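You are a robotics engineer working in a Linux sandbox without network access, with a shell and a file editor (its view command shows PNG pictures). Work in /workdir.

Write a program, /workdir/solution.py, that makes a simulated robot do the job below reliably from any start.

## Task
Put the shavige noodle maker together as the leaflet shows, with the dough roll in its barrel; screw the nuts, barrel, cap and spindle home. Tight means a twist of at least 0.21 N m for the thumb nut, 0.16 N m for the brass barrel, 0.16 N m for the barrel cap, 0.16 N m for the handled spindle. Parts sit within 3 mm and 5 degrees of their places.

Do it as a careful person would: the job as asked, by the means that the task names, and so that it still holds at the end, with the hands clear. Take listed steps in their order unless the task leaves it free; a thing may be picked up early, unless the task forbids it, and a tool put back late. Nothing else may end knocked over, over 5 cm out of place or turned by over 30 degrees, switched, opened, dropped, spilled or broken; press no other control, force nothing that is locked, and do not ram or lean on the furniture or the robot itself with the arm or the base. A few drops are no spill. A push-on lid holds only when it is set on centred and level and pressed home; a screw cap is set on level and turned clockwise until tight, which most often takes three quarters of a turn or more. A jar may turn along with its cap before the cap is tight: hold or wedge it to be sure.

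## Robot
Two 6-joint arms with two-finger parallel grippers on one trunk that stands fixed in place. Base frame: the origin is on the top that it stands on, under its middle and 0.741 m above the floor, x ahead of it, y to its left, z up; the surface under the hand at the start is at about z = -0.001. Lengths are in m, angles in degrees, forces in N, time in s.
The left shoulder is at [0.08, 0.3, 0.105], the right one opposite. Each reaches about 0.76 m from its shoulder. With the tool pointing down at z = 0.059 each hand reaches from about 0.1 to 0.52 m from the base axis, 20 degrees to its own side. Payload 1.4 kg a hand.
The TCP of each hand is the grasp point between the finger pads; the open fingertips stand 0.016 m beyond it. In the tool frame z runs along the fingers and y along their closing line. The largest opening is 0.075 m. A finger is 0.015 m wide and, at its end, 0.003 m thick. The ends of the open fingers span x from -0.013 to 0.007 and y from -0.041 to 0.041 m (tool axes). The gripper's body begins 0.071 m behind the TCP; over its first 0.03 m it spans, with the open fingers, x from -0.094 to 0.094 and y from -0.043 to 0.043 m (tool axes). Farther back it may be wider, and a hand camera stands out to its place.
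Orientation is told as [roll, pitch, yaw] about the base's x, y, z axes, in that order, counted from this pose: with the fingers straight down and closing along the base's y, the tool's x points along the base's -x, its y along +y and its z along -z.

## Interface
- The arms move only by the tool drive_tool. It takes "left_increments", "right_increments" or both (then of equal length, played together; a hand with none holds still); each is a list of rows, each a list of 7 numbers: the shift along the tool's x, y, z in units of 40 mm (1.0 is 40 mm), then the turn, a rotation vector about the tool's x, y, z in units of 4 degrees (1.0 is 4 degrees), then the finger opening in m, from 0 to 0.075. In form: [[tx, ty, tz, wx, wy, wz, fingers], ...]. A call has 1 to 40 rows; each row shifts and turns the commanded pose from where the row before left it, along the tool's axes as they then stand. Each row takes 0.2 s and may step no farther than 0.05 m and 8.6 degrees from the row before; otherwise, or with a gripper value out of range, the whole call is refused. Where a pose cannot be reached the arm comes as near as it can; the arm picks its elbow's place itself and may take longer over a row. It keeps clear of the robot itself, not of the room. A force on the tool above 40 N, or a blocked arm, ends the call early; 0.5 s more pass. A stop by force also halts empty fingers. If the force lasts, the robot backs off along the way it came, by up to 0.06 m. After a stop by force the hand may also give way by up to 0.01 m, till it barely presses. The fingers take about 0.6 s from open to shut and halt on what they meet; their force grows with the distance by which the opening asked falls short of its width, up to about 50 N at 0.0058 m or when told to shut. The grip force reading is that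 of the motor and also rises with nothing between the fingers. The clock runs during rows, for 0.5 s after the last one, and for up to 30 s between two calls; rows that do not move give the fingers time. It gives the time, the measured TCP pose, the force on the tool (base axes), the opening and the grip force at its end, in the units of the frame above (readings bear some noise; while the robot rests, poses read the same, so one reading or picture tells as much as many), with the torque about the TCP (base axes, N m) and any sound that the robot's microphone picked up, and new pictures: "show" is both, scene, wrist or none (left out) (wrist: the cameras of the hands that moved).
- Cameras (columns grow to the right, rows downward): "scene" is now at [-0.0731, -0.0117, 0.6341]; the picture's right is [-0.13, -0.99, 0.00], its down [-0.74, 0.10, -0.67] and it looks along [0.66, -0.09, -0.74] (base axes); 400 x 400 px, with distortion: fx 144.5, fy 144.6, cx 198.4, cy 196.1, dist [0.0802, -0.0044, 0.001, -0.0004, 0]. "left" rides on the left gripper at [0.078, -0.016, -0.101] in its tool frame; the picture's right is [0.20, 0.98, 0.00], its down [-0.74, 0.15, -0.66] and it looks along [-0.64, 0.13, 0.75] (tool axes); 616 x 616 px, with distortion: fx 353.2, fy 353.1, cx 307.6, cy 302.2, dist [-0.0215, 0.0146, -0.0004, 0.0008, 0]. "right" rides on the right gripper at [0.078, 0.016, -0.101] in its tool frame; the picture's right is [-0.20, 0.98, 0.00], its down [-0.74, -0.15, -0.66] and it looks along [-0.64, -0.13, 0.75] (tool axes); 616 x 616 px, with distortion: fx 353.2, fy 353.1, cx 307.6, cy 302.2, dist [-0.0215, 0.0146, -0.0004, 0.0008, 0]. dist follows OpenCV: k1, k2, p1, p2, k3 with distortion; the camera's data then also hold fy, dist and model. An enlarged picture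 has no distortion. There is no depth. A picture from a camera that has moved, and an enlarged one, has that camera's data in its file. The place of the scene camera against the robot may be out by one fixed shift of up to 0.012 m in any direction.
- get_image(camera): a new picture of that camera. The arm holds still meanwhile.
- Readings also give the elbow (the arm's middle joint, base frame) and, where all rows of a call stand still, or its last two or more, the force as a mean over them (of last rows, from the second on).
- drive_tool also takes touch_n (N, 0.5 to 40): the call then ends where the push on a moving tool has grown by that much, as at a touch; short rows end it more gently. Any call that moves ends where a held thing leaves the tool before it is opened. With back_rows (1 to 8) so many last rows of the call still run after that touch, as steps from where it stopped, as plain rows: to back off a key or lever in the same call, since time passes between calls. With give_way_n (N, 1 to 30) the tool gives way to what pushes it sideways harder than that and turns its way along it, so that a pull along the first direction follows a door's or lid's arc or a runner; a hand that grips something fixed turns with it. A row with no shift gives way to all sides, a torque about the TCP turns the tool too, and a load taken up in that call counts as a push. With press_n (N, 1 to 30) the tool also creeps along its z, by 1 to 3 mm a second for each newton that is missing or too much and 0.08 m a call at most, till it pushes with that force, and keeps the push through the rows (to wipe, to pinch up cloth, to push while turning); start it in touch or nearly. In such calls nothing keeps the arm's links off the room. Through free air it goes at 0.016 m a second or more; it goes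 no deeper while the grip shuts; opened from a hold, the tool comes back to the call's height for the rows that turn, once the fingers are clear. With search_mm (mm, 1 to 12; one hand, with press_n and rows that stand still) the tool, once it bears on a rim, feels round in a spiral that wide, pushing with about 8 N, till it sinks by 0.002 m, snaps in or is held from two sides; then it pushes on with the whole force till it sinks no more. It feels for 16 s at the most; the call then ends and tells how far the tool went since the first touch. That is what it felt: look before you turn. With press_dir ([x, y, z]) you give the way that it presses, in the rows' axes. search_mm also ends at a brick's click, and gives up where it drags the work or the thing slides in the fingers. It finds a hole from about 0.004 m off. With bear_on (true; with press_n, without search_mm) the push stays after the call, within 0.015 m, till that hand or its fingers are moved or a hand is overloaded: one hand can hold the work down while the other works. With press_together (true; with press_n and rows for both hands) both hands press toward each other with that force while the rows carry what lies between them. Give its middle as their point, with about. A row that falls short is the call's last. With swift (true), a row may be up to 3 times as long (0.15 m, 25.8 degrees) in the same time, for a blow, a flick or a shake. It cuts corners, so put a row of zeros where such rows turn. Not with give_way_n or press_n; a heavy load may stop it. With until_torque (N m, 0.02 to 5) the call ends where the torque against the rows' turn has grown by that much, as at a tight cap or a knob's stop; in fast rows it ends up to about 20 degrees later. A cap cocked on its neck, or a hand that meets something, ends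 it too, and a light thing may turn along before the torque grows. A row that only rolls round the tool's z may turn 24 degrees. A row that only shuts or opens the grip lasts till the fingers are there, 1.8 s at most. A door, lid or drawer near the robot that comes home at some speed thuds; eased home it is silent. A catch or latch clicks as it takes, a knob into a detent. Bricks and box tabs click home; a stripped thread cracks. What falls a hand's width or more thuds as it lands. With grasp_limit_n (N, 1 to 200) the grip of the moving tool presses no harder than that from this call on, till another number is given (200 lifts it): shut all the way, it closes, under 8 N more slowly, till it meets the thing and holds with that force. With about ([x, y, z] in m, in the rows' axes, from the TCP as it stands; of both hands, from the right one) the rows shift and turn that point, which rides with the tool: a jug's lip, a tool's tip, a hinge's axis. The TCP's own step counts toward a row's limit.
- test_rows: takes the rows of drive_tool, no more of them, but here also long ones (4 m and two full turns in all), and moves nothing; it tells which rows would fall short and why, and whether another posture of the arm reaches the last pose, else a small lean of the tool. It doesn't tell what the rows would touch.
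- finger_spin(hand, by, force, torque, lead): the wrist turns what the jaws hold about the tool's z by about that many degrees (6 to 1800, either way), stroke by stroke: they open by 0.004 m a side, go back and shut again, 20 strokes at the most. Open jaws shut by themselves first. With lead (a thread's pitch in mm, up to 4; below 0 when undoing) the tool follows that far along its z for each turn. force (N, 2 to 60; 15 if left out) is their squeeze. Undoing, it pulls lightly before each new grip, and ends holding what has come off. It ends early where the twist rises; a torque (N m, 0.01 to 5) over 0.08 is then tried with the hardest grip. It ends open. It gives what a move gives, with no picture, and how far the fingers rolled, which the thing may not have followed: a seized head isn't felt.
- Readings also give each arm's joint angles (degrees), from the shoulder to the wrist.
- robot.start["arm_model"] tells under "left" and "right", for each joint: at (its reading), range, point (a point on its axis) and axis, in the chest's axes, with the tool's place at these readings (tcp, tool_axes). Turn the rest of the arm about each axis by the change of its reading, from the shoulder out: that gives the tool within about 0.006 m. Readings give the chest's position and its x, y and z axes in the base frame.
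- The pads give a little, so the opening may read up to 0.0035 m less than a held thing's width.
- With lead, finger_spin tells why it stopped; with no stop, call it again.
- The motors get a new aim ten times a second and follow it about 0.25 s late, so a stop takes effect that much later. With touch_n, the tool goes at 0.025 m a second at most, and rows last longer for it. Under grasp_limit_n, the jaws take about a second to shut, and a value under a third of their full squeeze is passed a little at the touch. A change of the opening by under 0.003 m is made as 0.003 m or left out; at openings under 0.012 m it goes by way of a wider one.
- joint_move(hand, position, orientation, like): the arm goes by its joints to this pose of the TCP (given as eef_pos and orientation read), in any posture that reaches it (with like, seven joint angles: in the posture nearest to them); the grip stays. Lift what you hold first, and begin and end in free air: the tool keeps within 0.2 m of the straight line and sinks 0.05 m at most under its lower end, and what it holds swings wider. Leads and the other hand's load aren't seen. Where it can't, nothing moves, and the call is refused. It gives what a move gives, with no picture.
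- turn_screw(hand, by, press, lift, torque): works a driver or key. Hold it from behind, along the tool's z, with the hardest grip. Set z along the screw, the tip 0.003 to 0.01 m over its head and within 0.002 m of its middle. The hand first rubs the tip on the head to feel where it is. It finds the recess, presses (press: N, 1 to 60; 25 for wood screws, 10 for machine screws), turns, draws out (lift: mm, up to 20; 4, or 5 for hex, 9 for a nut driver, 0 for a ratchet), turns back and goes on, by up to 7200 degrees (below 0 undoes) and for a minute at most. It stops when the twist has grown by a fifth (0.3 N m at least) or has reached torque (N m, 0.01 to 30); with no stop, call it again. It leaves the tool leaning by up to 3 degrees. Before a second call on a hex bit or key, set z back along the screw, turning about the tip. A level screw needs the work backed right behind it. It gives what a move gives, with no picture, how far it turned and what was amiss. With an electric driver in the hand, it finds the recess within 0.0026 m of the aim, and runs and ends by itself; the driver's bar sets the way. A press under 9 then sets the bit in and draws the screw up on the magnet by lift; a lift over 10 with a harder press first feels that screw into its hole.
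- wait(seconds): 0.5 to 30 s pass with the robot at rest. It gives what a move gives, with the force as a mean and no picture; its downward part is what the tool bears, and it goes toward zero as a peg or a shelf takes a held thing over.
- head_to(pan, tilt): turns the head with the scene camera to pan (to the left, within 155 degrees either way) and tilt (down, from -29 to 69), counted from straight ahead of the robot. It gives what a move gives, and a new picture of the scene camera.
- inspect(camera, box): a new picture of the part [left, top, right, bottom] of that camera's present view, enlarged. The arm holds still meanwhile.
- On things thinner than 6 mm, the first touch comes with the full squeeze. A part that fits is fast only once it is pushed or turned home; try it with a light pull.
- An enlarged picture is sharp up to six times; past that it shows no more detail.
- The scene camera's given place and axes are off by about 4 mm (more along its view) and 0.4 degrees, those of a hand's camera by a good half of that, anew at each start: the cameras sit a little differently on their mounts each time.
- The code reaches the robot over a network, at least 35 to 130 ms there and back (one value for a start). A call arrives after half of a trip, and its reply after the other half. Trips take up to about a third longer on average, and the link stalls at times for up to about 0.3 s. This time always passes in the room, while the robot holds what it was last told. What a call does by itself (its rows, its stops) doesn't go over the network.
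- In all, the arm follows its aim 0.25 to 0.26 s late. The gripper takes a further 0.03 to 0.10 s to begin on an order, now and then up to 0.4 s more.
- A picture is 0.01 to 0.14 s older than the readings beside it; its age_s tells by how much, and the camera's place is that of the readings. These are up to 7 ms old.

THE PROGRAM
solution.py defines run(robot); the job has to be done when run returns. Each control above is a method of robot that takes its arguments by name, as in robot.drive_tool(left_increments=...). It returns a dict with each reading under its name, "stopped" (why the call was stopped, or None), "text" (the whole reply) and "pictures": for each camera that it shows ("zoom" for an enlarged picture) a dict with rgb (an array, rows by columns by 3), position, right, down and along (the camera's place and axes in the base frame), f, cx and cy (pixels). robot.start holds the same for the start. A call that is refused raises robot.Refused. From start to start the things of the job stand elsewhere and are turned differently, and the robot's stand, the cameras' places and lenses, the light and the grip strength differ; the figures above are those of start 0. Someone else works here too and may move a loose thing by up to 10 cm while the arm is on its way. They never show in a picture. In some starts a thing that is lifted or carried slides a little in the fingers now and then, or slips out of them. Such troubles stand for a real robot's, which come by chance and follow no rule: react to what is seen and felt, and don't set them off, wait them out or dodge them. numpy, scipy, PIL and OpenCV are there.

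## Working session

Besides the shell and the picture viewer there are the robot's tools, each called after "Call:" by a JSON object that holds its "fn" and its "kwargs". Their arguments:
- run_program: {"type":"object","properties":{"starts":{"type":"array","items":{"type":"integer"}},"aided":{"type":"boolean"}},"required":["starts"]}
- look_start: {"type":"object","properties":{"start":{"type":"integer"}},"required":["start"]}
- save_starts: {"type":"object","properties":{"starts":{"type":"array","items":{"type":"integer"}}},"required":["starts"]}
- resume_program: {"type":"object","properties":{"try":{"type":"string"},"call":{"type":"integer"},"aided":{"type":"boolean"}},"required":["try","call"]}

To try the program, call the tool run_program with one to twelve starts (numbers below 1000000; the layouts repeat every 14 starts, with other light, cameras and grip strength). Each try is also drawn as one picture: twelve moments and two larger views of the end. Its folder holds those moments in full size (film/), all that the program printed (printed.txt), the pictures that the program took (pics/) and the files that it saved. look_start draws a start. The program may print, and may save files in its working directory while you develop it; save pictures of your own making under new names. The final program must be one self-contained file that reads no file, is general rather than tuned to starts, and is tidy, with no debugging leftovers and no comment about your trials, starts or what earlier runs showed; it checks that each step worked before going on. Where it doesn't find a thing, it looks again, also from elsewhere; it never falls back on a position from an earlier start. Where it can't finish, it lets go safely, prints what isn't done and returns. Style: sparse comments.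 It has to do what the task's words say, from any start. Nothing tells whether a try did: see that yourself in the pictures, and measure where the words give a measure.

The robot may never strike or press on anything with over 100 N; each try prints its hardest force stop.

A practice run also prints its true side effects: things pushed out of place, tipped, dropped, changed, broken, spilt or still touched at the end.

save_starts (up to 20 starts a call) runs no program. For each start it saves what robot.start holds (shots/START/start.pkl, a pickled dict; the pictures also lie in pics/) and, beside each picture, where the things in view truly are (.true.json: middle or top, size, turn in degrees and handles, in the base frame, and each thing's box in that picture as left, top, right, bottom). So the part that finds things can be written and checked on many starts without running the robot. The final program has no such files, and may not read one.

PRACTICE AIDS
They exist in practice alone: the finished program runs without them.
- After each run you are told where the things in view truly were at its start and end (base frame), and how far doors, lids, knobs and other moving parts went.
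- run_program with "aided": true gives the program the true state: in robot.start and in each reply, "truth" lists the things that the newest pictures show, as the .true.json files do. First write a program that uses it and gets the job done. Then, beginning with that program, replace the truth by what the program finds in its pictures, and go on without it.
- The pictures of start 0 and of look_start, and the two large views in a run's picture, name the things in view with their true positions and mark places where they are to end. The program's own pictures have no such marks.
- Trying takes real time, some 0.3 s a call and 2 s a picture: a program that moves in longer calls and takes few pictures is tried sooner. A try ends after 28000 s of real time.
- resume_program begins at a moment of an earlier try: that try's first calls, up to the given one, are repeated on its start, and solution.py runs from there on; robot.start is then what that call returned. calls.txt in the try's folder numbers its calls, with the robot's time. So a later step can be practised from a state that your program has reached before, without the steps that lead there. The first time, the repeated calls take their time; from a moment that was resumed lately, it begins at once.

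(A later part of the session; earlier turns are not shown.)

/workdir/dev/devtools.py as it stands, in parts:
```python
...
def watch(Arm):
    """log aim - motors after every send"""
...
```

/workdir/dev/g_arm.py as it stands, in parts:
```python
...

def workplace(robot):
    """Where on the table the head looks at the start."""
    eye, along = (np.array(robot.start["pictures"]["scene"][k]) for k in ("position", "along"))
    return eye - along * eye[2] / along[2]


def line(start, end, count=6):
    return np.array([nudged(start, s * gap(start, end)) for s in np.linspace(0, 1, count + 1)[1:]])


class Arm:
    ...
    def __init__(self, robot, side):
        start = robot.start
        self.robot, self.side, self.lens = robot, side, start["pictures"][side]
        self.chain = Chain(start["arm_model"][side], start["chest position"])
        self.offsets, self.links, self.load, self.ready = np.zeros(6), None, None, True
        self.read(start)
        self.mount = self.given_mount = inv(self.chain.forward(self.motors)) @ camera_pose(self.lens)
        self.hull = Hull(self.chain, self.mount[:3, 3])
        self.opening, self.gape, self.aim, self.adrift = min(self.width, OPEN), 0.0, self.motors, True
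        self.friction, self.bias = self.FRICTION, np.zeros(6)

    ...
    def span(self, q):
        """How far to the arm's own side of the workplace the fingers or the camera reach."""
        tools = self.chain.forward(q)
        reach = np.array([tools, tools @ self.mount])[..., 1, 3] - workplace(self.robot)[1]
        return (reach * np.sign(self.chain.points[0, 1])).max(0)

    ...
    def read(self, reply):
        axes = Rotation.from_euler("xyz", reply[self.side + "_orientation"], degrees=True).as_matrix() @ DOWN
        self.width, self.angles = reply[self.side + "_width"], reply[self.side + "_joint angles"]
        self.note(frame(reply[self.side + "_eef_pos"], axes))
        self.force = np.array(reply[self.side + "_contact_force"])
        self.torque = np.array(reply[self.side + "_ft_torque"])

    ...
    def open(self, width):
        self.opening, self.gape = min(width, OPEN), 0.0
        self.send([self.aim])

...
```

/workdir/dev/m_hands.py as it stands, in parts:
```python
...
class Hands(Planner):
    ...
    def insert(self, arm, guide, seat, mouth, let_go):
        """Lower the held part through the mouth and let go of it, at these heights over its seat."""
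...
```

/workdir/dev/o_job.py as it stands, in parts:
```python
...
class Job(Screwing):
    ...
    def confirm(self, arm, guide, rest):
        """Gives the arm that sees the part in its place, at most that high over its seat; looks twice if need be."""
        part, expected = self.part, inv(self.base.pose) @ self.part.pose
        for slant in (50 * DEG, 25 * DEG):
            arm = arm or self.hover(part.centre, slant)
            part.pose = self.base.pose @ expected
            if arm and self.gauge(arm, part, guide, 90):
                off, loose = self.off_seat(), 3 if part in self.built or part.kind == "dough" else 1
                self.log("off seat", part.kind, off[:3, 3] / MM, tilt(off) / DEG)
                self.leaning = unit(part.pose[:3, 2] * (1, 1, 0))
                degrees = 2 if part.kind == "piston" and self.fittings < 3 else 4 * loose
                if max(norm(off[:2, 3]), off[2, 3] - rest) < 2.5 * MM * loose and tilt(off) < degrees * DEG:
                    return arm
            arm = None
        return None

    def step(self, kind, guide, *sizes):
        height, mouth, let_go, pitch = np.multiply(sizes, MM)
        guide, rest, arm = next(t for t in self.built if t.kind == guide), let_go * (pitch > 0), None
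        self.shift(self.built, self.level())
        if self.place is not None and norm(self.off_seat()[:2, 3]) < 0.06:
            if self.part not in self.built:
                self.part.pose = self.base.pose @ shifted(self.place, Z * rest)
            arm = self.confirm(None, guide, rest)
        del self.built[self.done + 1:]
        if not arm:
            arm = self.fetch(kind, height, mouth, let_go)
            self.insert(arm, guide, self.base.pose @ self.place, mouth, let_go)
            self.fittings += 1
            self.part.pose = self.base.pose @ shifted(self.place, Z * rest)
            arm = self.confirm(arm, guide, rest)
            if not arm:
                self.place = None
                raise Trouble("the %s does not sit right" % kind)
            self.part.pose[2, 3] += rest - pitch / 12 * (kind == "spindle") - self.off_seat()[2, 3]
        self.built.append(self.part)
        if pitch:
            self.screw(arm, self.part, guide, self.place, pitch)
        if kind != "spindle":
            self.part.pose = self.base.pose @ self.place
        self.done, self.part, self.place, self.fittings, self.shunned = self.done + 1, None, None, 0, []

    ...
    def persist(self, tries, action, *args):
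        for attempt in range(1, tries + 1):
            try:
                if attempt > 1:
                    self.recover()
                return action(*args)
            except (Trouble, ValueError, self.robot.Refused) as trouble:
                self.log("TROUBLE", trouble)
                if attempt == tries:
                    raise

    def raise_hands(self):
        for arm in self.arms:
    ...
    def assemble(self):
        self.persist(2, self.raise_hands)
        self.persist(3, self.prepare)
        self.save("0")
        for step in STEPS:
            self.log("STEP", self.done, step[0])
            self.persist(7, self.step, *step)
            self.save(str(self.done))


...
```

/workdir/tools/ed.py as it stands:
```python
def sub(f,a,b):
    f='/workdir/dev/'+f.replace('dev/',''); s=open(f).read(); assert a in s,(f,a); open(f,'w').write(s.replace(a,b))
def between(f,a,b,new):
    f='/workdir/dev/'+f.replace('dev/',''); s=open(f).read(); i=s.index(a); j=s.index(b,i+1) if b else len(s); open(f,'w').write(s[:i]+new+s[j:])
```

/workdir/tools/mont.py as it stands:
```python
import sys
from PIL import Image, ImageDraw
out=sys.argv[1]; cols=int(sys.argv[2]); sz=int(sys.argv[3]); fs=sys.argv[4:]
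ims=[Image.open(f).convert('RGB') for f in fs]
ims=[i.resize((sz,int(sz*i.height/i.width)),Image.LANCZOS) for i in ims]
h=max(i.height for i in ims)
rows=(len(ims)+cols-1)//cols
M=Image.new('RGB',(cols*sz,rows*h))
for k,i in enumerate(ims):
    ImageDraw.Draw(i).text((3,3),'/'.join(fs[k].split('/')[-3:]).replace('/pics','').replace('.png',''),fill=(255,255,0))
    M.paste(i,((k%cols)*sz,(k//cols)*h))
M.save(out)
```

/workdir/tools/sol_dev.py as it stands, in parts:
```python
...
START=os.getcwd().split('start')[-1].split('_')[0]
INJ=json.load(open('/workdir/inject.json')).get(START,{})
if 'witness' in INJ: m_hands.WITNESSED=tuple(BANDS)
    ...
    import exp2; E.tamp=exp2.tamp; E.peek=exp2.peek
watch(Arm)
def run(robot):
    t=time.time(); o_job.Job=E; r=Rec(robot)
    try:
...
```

```bash
cd /workdir && python - <<'E'
import sys; sys.path.insert(0,'tools')
from ed import *
between('g_arm.py','def workplace(robot):','def line(','''def gaze(picture):
    """Where the camera's axis meets the table."""
    eye, along = np.array(picture["position"]), np.array(picture["along"])
    return eye - along * eye[2] / along[2]


''')
sub('g_arm.py','workplace(self.robot)[1]','self.workplace[1]')
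sub('g_arm.py','''        self.offsets, self.links, self.load, self.ready =''','''        self.workplace = gaze(start["pictures"]["scene"])
        self.offsets, self.links, self.load, self.ready =''')
sub('k_survey.py','workplace(self.robot)[1]','self.arms[0].workplace[1]')
sub('o_job.py','degrees = 2 if part.kind == "piston" and self.fittings < 3 else 4 * loose','degrees = min(1.5 + self.fittings / 2, 4.5) if part.kind == "piston" else 4 * loose')
sub('o_job.py','''            arm = self.confirm(arm, guide, rest)
            if not arm:''','''            arm = self.confirm(arm if kind != "spindle" else None, guide, rest)
            if not arm:''')
sub('o_job.py','self.persist(7, self.step, *step)','self.persist(8, self.step, *step)')
E
grep -n workplace dev/*.py | cut -c1-150; cat tools/build.py; python tools/build.py /workdir/solution.py; wc -l solution.py; python -u tools/dry.py 3
```

```text
dev/g_arm.py:32:        self.workplace = gaze(start["pictures"]["scene"])
dev/g_arm.py:52:        """How far to the arm's own side of the workplace the fingers or the camera reach."""
dev/g_arm.py:54:        reach = np.array([tools, tools @ self.mount])[..., 1, 3] - self.workplace[1]
dev/h_bench.py:26:    # The room farther from the workplace than this is not mapped, and a wall may stand there.
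dev/k_survey.py:161:        across = self.arms[0].workplace[1] + 0.24 * np.array([0, -1, 1, -2, 2, -3, 3])
# concatenate dev/?_*.py into one file without the logging
import glob,re,ast,sys
out=[]
for f in sorted(glob.glob('/workdir/dev/?_*.py')):
    s=open(f).read()
    s=re.sub(r'^from \w_\w+ import \*\n+','',s)
    out.append(s.strip('\n'))
s='\n\n\n'.join(out)+'\n'
s=re.sub(r'^ *self\.(log|debug|debug_plan|save)\(.*\n','',s,flags=re.M)
s=re.sub(r'^.*# DEV\n','',s,flags=re.M)
ast.parse(s)
dest=sys.argv[1] if len(sys.argv)>1 else '/workdir/built.py'
open(dest,'w').write(s)
print(len(s.split('\n')),'lines')
for k,l in enumerate(s.split('\n'),1):
    if len(l)>120: print(k,len(l),l.strip()[:60])
2213 lines
2212 solution.py
3 barr L l-45 | spin R l37 | [30. -2. 88. 88. 16.] wit az98 el6 d0.28 cpu 43s sim 871s calls 511
```

Call:
{"fn": "run_program", "kwargs": {"starts": [200,201,202,203,204,205]}}

```text
start 200: the program ran to its end; ended at 1503 s after 877 calls; force stops 0; side effects: none; picture: runs/067_start200/film.png
truly, at the start (base frame, m): steel catch cup middle [0.164, -0.524, 0.008], turned 132.0 degrees; teak leg middle [0.212, 0.07, 0.023], turned 26.0 degrees; teak leg middle [0.011, -0.119, 0.023], turned 62.0 degrees; teak leg middle [0.124, 0.101, 0.023], turned 124.0 degrees; three-armed collar middle [0.387, -0.009, 0.003], turned -87.0 degrees; noodle sieve middle [0.259, -0.472, -0.001], turned 129.0 degrees; steamed dough roll middle [0.352, -0.438, 0.013], turned 169.0 degrees; teak piston middle [0.635, -0.596, 0.006], turned 162.0 degrees; thumb nut middle [0.096, -0.11, 0.001], turned 52.0 degrees; thumb nut middle [0.146, -0.176, 0.001], turned -76.0 degrees; thumb nut middle [0.162, -0.053, 0.001], turned 166.0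 degrees; brass barrel middle [0.157, -0.409, 0.02], turned -58.0 degrees; barrel cap middle [0.435, -0.639, 0.014], turned -131.0 degrees; handled spindle middle [0.618, -0.473, 0.038], turned 64.0 degrees; chilli powder cup middle [0.341, 0.305, 0.013], turned 96.0 degrees; window cup lid middle [0.42, 0.314, 0.003], turned 96.0 degrees
truly, at the end (base frame, m): steel catch cup middle [0.307, -0.254, 0.02], turned -169.0 degrees; teak leg middle [0.264, -0.304, 0.035], turned -62.0 degrees; teak leg middle [0.287, -0.191, 0.035], turned 53.0 degrees; three-armed collar middle [0.325, -0.257, 0.075], turned -101.0 degrees; thumb nut middle [0.265, -0.304, 0.081], turned -45.0 degrees; thumb nut middle [0.286, -0.191, 0.081], turned -94.0 degrees; brass barrel middle [0.309, -0.254, 0.111], turned 170.0 degrees; barrel cap middle [0.309, -0.254, 0.157], turned -101.0 degrees; handled spindle middle [0.309, -0.254, 0.195], turned 31.0 degrees; round spice tin middle [0.249, 0.45, 0.026], turned -84.0 degrees; cardamom cup middle [0.261, 0.296, 0.013], turned 96.0 degrees; chilli powder cup middle [0.341, 0.305, 0.013], turned 96.0 degrees; mustard seed cup middle [0.182, 0.287, 0.013], turned 96.0 degrees; turmeric cup middle [0.27, 0.216, 0.013], turned 96.0 degrees; window cup lid middle [0.42, 0.314, 0.003], turned 96.0 degrees; window cup lid middle [0.35, 0.225, 0.003], turned 96.0 degrees
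The noodle maker is put together.

start 201: the program ran to its end; ended at 1780 s after 1233 calls; force stops 0; side effects: none; picture: runs/067_start201/film.png
truly, at the start (base frame, m): steel catch cup middle [0.25, -0.513, 0.007], turned -161.0 degrees; teak leg middle [0.426, -0.238, 0.022], turned -178.0 degrees; teak leg middle [0.388, -0.007, 0.022], turned -121.0 degrees; teak leg middle [0.101, -0.096, 0.022], turned 180.0 degrees; three-armed collar middle [0.375, -0.142, 0.002], turned 177.0 degrees; noodle sieve middle [0.165, -0.242, -0.002], turned -179.0 degrees; steamed dough roll middle [0.42, -0.699, 0.01], turned -137.0 degrees; teak piston middle [0.144, -0.652, 0.005], turned -137.0 degrees; thumb nut middle [0.514, -0.095, 0.0], turned 51.0 degrees; thumb nut middle [0.207, -0.071, 0.0], turned -141.0 degrees; thumb nut middle [0.173, -0.385, 0.0], turned 74.0 degrees; brass barrel middle [0.331, -0.619, 0.02], turned -23.0 degrees; barrel cap middle [0.066, -0.524, 0.013], turned -158.0 degrees; handled spindle middle [0.554, -0.653, 0.002], turned -67.0 degrees; chilli powder cup middle [0.388, 0.212, 0.012], turned 88.0 degrees; round spice tin middle [0.317, 0.369, 0.025], turned -92.0 degrees
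truly, at the end (base frame, m): steel catch cup middle [0.299, -0.34, 0.019], turned -111.0 degrees; teak leg middle [0.365, -0.344, 0.034], turned 160.0 degrees; teak leg middle [0.262, -0.394, 0.034], turned 175.0 degrees; teak leg middle [0.27, -0.28, 0.034], turned 126.0 degrees; three-armed collar middle [0.289, -0.353, 0.074], turned 146.0 degrees; thumb nut middle [0.365, -0.344, 0.08], turned 40.0 degrees; thumb nut middle [0.27, -0.281, 0.08], turned 156.0 degrees; thumb nut middle [0.262, -0.395, 0.08], turned 104.0 degrees; brass barrel middle [0.298, -0.339, 0.11], turned -172.0 degrees; barrel cap middle [0.298, -0.339, 0.156], turned -87.0 degrees; handled spindle middle [0.298, -0.339, 0.194], turned 57.0 degrees; round spice tin middle [0.317, 0.369, 0.025], turned -92.0 degrees; cardamom cup middle [0.308, 0.214, 0.012], turned 88.0 degrees; mustard seed cup middle [0.228, 0.216, 0.012], turned 88.0 degrees; chilli powder cup middle [0.388, 0.212, 0.012], turned 88.0 degrees; turmeric cup middle [0.306, 0.134, 0.012], turned 88.0 degrees
The noodle maker is put together.

start 202: the program ran to its end; ended at 1695 s after 1101 calls; force stops 0; side effects: none; picture: runs/067_start202/film.png
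truly, at the start (base frame, m): steel catch cup middle [0.195, -0.223, 0.007], turned -37.0 degrees; teak leg middle [0.253, 0.198, 0.022], turned 39.0 degrees; teak leg middle [0.207, 0.166, 0.022], turned -175.0 degrees; teak leg middle [0.149, 0.069, 0.022], turned -129.0 degrees; three-armed collar middle [0.373, 0.209, 0.002], turned -74.0 degrees; noodle sieve middle [0.134, -0.064, -0.002], turned 77.0 degrees; steamed dough roll middle [0.376, -0.408, 0.01], turned 177.0 degrees; teak piston middle [0.198, -0.319, 0.004], turned -166.0 degrees; thumb nut middle [0.092, 0.182, 0.0], turned 137.0 degrees; thumb nut middle [0.451, 0.062, 0.0], turned -53.0 degrees; thumb nut middle [0.141, 0.12, 0.0], turned 67.0 degrees; brass barrel middle [0.309, -0.208, 0.019], turned 12.0 degrees; barrel cap middle [0.369, -0.335, 0.012], turned 101.0 degrees; handled spindle middle [0.458, -0.271, 0.001], turned -93.0 degrees; window cup lid middle [0.377, 0.356, 0.002], turned 91.0 degrees; spindle holder middle [0.471, -0.312, 0.01], turned 91.0 degrees
truly, at the end (base frame, m): steel catch cup middle [0.311, -0.039, 0.019], turned -45.0 degrees; teak leg middle [0.277, 0.016, 0.034], turned 16.0 degrees; teak leg middle [0.278, -0.097, 0.034], turned -157.0 degrees; three-armed collar middle [0.327, -0.041, 0.074], turned -89.0 degrees; thumb nut middle [0.376, -0.039, 0.08], turned -117.0 degrees; thumb nut middle [0.277, 0.017, 0.08], turned -91.0 degrees; thumb nut middle [0.278, -0.098, 0.08], turned 9.0 degrees; brass barrel middle [0.31, -0.041, 0.109], turned -157.0 degrees; barrel cap middle [0.31, -0.041, 0.155], turned -177.0 degrees; handled spindle middle [0.31, -0.041, 0.194], turned 113.0 degrees; tiffin tin middle [0.043, -0.684, 0.015], turned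 91.0 degrees; tiffin tin middle [0.04, -0.534, 0.015], turned 91.0 degrees
The noodle maker is put together.

start 203: the program ran to its end; ended at 1480 s after 894 calls; force stops 0; side effects: none; picture: runs/067_start203/film.png
truly, at the start (base frame, m): steel catch cup middle [0.142, -0.109, 0.012], turned 3.0 degrees; teak leg middle [0.161, 0.021, 0.027], turned 36.0 degrees; teak leg middle [0.234, 0.156, 0.027], turned -38.0 degrees; teak leg middle [0.202, -0.123, 0.027], turned 86.0 degrees; three-armed collar middle [0.389, 0.185, 0.007], turned -48.0 degrees; noodle sieve middle [0.376, -0.274, 0.003], turned 32.0 degrees; steamed dough roll middle [0.482, -0.058, 0.015], turned 60.0 degrees; thumb nut middle [0.198, 0.098, 0.005], turned -78.0 degrees; thumb nut middle [0.134, 0.246, 0.005], turned -115.0 degrees; thumb nut middle [0.056, 0.124, 0.005], turned 172.0 degrees; brass barrel middle [0.286, -0.172, 0.035], turned 86.0 degrees; barrel cap middle [0.274, -0.257, 0.018], turned -161.0 degrees; handled spindle middle [0.497, -0.364, 0.007], turned -87.0 degrees; window cup lid middle [0.404, 0.362, 0.007], turned 91.0 degrees; masoor dal cup middle [0.324, 0.361, 0.017], turned 91.0 degrees; spindle holder middle [0.506, -0.308, 0.015], turned 104.0 degrees
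truly, at the end (base frame, m): steel catch cup middle [0.333, -0.033, 0.024], turned -6.0 degrees; teak leg middle [0.3, 0.022, 0.039], turned -60.0 degrees; teak leg middle [0.3, -0.091, 0.039], turned 73.0 degrees; three-armed collar middle [0.35, -0.034, 0.079], turned -90.0 degrees; thumb nut middle [0.3, -0.091, 0.085], turned -127.0 degrees; thumb nut middle [0.299, 0.023, 0.085], turned 144.0 degrees; brass barrel middle [0.333, -0.034, 0.115], turned 85.0 degrees; barrel cap middle [0.333, -0.034, 0.161], turned -124.0 degrees; handled spindle middle [0.333, -0.034, 0.199], turned 15.0 degrees; tiffin tin middle [0.059, -0.675, 0.021], turned 91.0 degrees; tiffin tin middle [0.057, -0.525, 0.021], turned 91.0 degrees
The noodle maker is put together.

start 204: the program ran to its end; ended at 1349 s after 793 calls; force stops 0; side effects: none; picture: runs/067_start204/film.png
truly, at the start (base frame, m): steel catch cup middle [0.238, -0.215, 0.008], turned 20.0 degrees; teak leg middle [0.138, 0.27, 0.023], turned 59.0 degrees; teak leg middle [0.423, 0.058, 0.023], turned -80.0 degrees; teak leg middle [0.16, -0.034, 0.023], turned -54.0 degrees; three-armed collar middle [0.445, 0.186, 0.003], turned -95.0 degrees; steamed dough roll middle [0.457, -0.419, 0.011], turned -31.0 degrees; teak piston middle [0.294, -0.328, 0.005], turned 130.0 degrees; thumb nut middle [0.267, 0.072, 0.001], turned 172.0 degrees; thumb nut middle [0.169, 0.087, 0.001], turned -132.0 degrees; thumb nut middle [0.15, -0.133, 0.001], turned -47.0 degrees; brass barrel middle [0.37, -0.205, 0.02], turned -2.0 degrees; barrel cap middle [0.059, -0.164, 0.013], turned -30.0 degrees; handled spindle middle [0.488, -0.266, 0.003], turned 104.0 degrees; window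 cup lid middle [0.402, 0.326, 0.003], turned 91.0 degrees; masoor dal cup middle [0.322, 0.324, 0.013], turned 91.0 degrees; black cover knob middle [0.482, 0.327, 0.006], turned 91.0 degrees
truly, at the end (base frame, m): steel catch cup middle [0.336, -0.07, 0.02], turned -31.0 degrees; teak leg middle [0.302, -0.015, 0.034], turned -98.0 degrees; teak leg middle [0.303, -0.128, 0.034], turned -93.0 degrees; three-armed collar middle [0.352, -0.071, 0.074], turned -89.0 degrees; thumb nut middle [0.302, -0.014, 0.08], turned 146.0 degrees; thumb nut middle [0.303, -0.129, 0.08], turned -71.0 degrees; brass barrel middle [0.336, -0.071, 0.11], turned -177.0 degrees; barrel cap middle [0.336, -0.071, 0.156], turned 79.0 degrees; handled spindle middle [0.336, -0.071, 0.195], turned 101.0 degrees; tiffin tin middle [0.068, -0.714, 0.016], turned 91.0 degrees; tiffin tin middle [0.065, -0.564, 0.016], turned 91.0 degrees
The noodle maker is put together.

start 205: the program ran to its end; ended at 1740 s after 1002 calls; force stops 0; side effects: none; picture: runs/067_start205/film.png
truly, at the start (base frame, m): steel catch cup middle [0.15, -0.195, 0.014], turned 139.0 degrees; teak leg middle [0.323, 0.143, 0.029], turned 153.0 degrees; teak leg middle [0.215, 0.178, 0.029], turned 146.0 degrees; teak leg middle [0.151, 0.056, 0.029], turned -142.0 degrees; three-armed collar middle [0.428, 0.133, 0.009], turned 77.0 degrees; steamed dough roll middle [0.241, -0.259, 0.017], turned -88.0 degrees; teak piston middle [0.555, -0.387, 0.012], turned -92.0 degrees; thumb nut middle [0.158, -0.025, 0.007], turned 171.0 degrees; thumb nut middle [0.266, 0.054, 0.007], turned -164.0 degrees; thumb nut middle [0.148, 0.105, 0.007], turned 12.0 degrees; brass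 barrel middle [0.205, -0.437, 0.027], turned -102.0 degrees; barrel cap middle [0.329, -0.452, 0.02], turned 24.0 degrees; handled spindle middle [0.429, -0.425, 0.009], turned -78.0 degrees; masoor dal cup middle [0.355, 0.295, 0.019], turned 84.0 degrees; window cup lid middle [0.435, 0.286, 0.009], turned 84.0 degrees; blue saucer middle [0.422, -0.271, 0.001], turned 84.0 degrees
truly, at the end (base frame, m): steel catch cup middle [0.317, -0.097, 0.026], turned 122.0 degrees; teak leg middle [0.29, -0.037, 0.041], turned 121.0 degrees; teak leg middle [0.275, -0.15, 0.041], turned 179.0 degrees; three-armed collar middle [0.31, -0.083, 0.081], turned 23.0 degrees; thumb nut middle [0.276, -0.15, 0.087], turned 116.0 degrees; thumb nut middle [0.29, -0.037, 0.087], turned -9.0 degrees; brass barrel middle [0.316, -0.098, 0.117], turned 113.0 degrees; barrel cap middle [0.316, -0.098, 0.163], turned 78.0 degrees; handled spindle middle [0.316, -0.098, 0.201], turned 6.0 degrees; tiffin tin middle [-0.035, -0.7, 0.023], turned 84.0 degrees; tiffin tin middle [-0.018, -0.551, 0.023], turned 84.0 degrees; shallow tiffin lid middle [0.116, -0.718, 0.008], turned 84.0 degrees; tiffin tin middle [0.133, -0.568, 0.023], turned 84.0 degrees
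The noodle maker is put together.
```

```bash
cd /workdir && head -3 solution.py && wc -l solution.py && cp solution.py bak/solution_067.py && rm -rf bak/dev_067 && cp -r dev bak/dev_067
ls runs/067_start201; head -c 600 runs/067_start201/calls.txt; cat tools/pc.py; for s in 200 201 202 203 204 205; do echo $s $(grep -c "left the tool" runs/067_start$s/calls.txt) $(grep -c -i "thud" runs/067_start$s/calls.txt); done
```

```text
import copy

import cv2
2212 solution.py
calls.txt
film
film.png
pics
printed.txt
solution.py
1 4.0 s drive_tool
2 7.0 s drive_tool
3 8.2 s head_to
4 9.1 s joint_move
5 10.9 s drive_tool
6 11.7 s joint_move
7 17.6 s drive_tool
8 17.7 s inspect
9 17.9 s inspect
10 18.0 s inspect
11 18.2 s inspect
12 18.3 s inspect
13 18.5 s inspect
14 18.7 s inspect
15 18.8 s inspect
16 19.0 s inspect
17 19.1 s inspect
18 19.3 s inspect
19 19.4 s inspect
20 19.6 s inspect
21 19.7 s inspect
22 19.9 s inspect
23 20.0 s inspect
24 20.1 s inspect
25 20.3 s inspect
26 20.5 s inspect
27 20.6 s inspect
28 20.8 s inspect
29 21.6 s joint_move
30 25.1 s drive_tool
31 25.2 s inspect
32 28.7 s drive_tool
33 29.6 s # montage of the pictures that a run took between two calls:  pc.py RUN from to [cols size]
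import sys,glob,subprocess
run='runs/'+sys.argv[1]; a,b=int(sys.argv[2]),int(sys.argv[3])
L=[l.split() for l in open(run+'/calls.txt')]
pics=sorted(f for f in glob.glob(run+'/pics/*.png') if not f.split('/')[-1].startswith('000'))
n=[int(l[0]) for l in L if l[3] in('inspect','get_image','head_to')]
fs=[(k,f) for k,f in zip(n,pics) if a<=k<=b]
print(len(n),len(pics),[(k,f.split('/')[-1][:3]) for k,f in fs])
subprocess.run(['python','tools/mont.py','v/a.png']+(sys.argv[4:6] or ['5','260'])+[f for _,f in fs])
200 0 0
201 0 0
202 0 0
203 0 0
204 0 0
205 0 0
```

View /workdir/runs/067_start201/film.png

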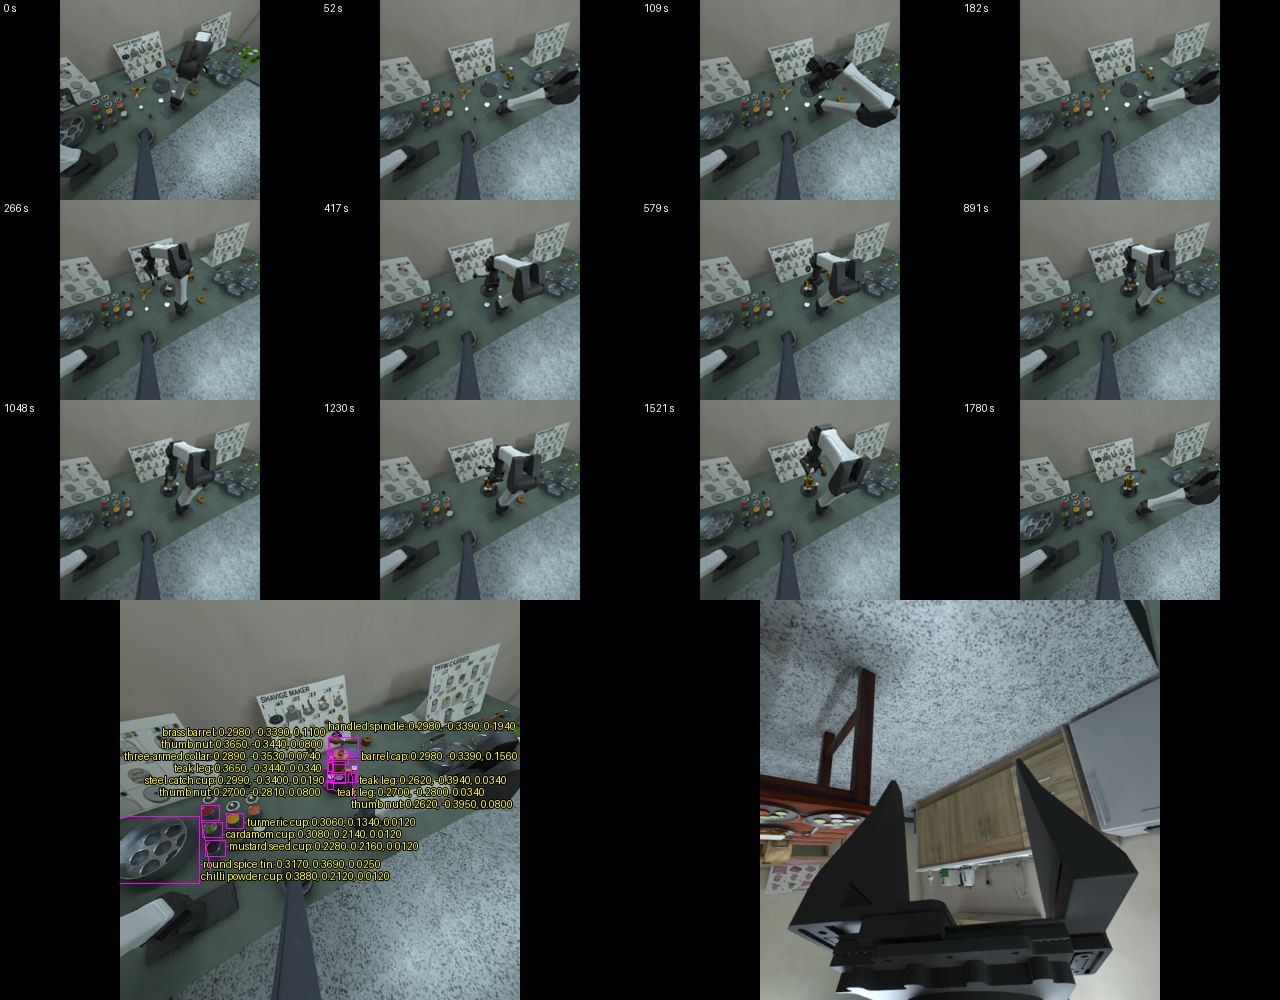

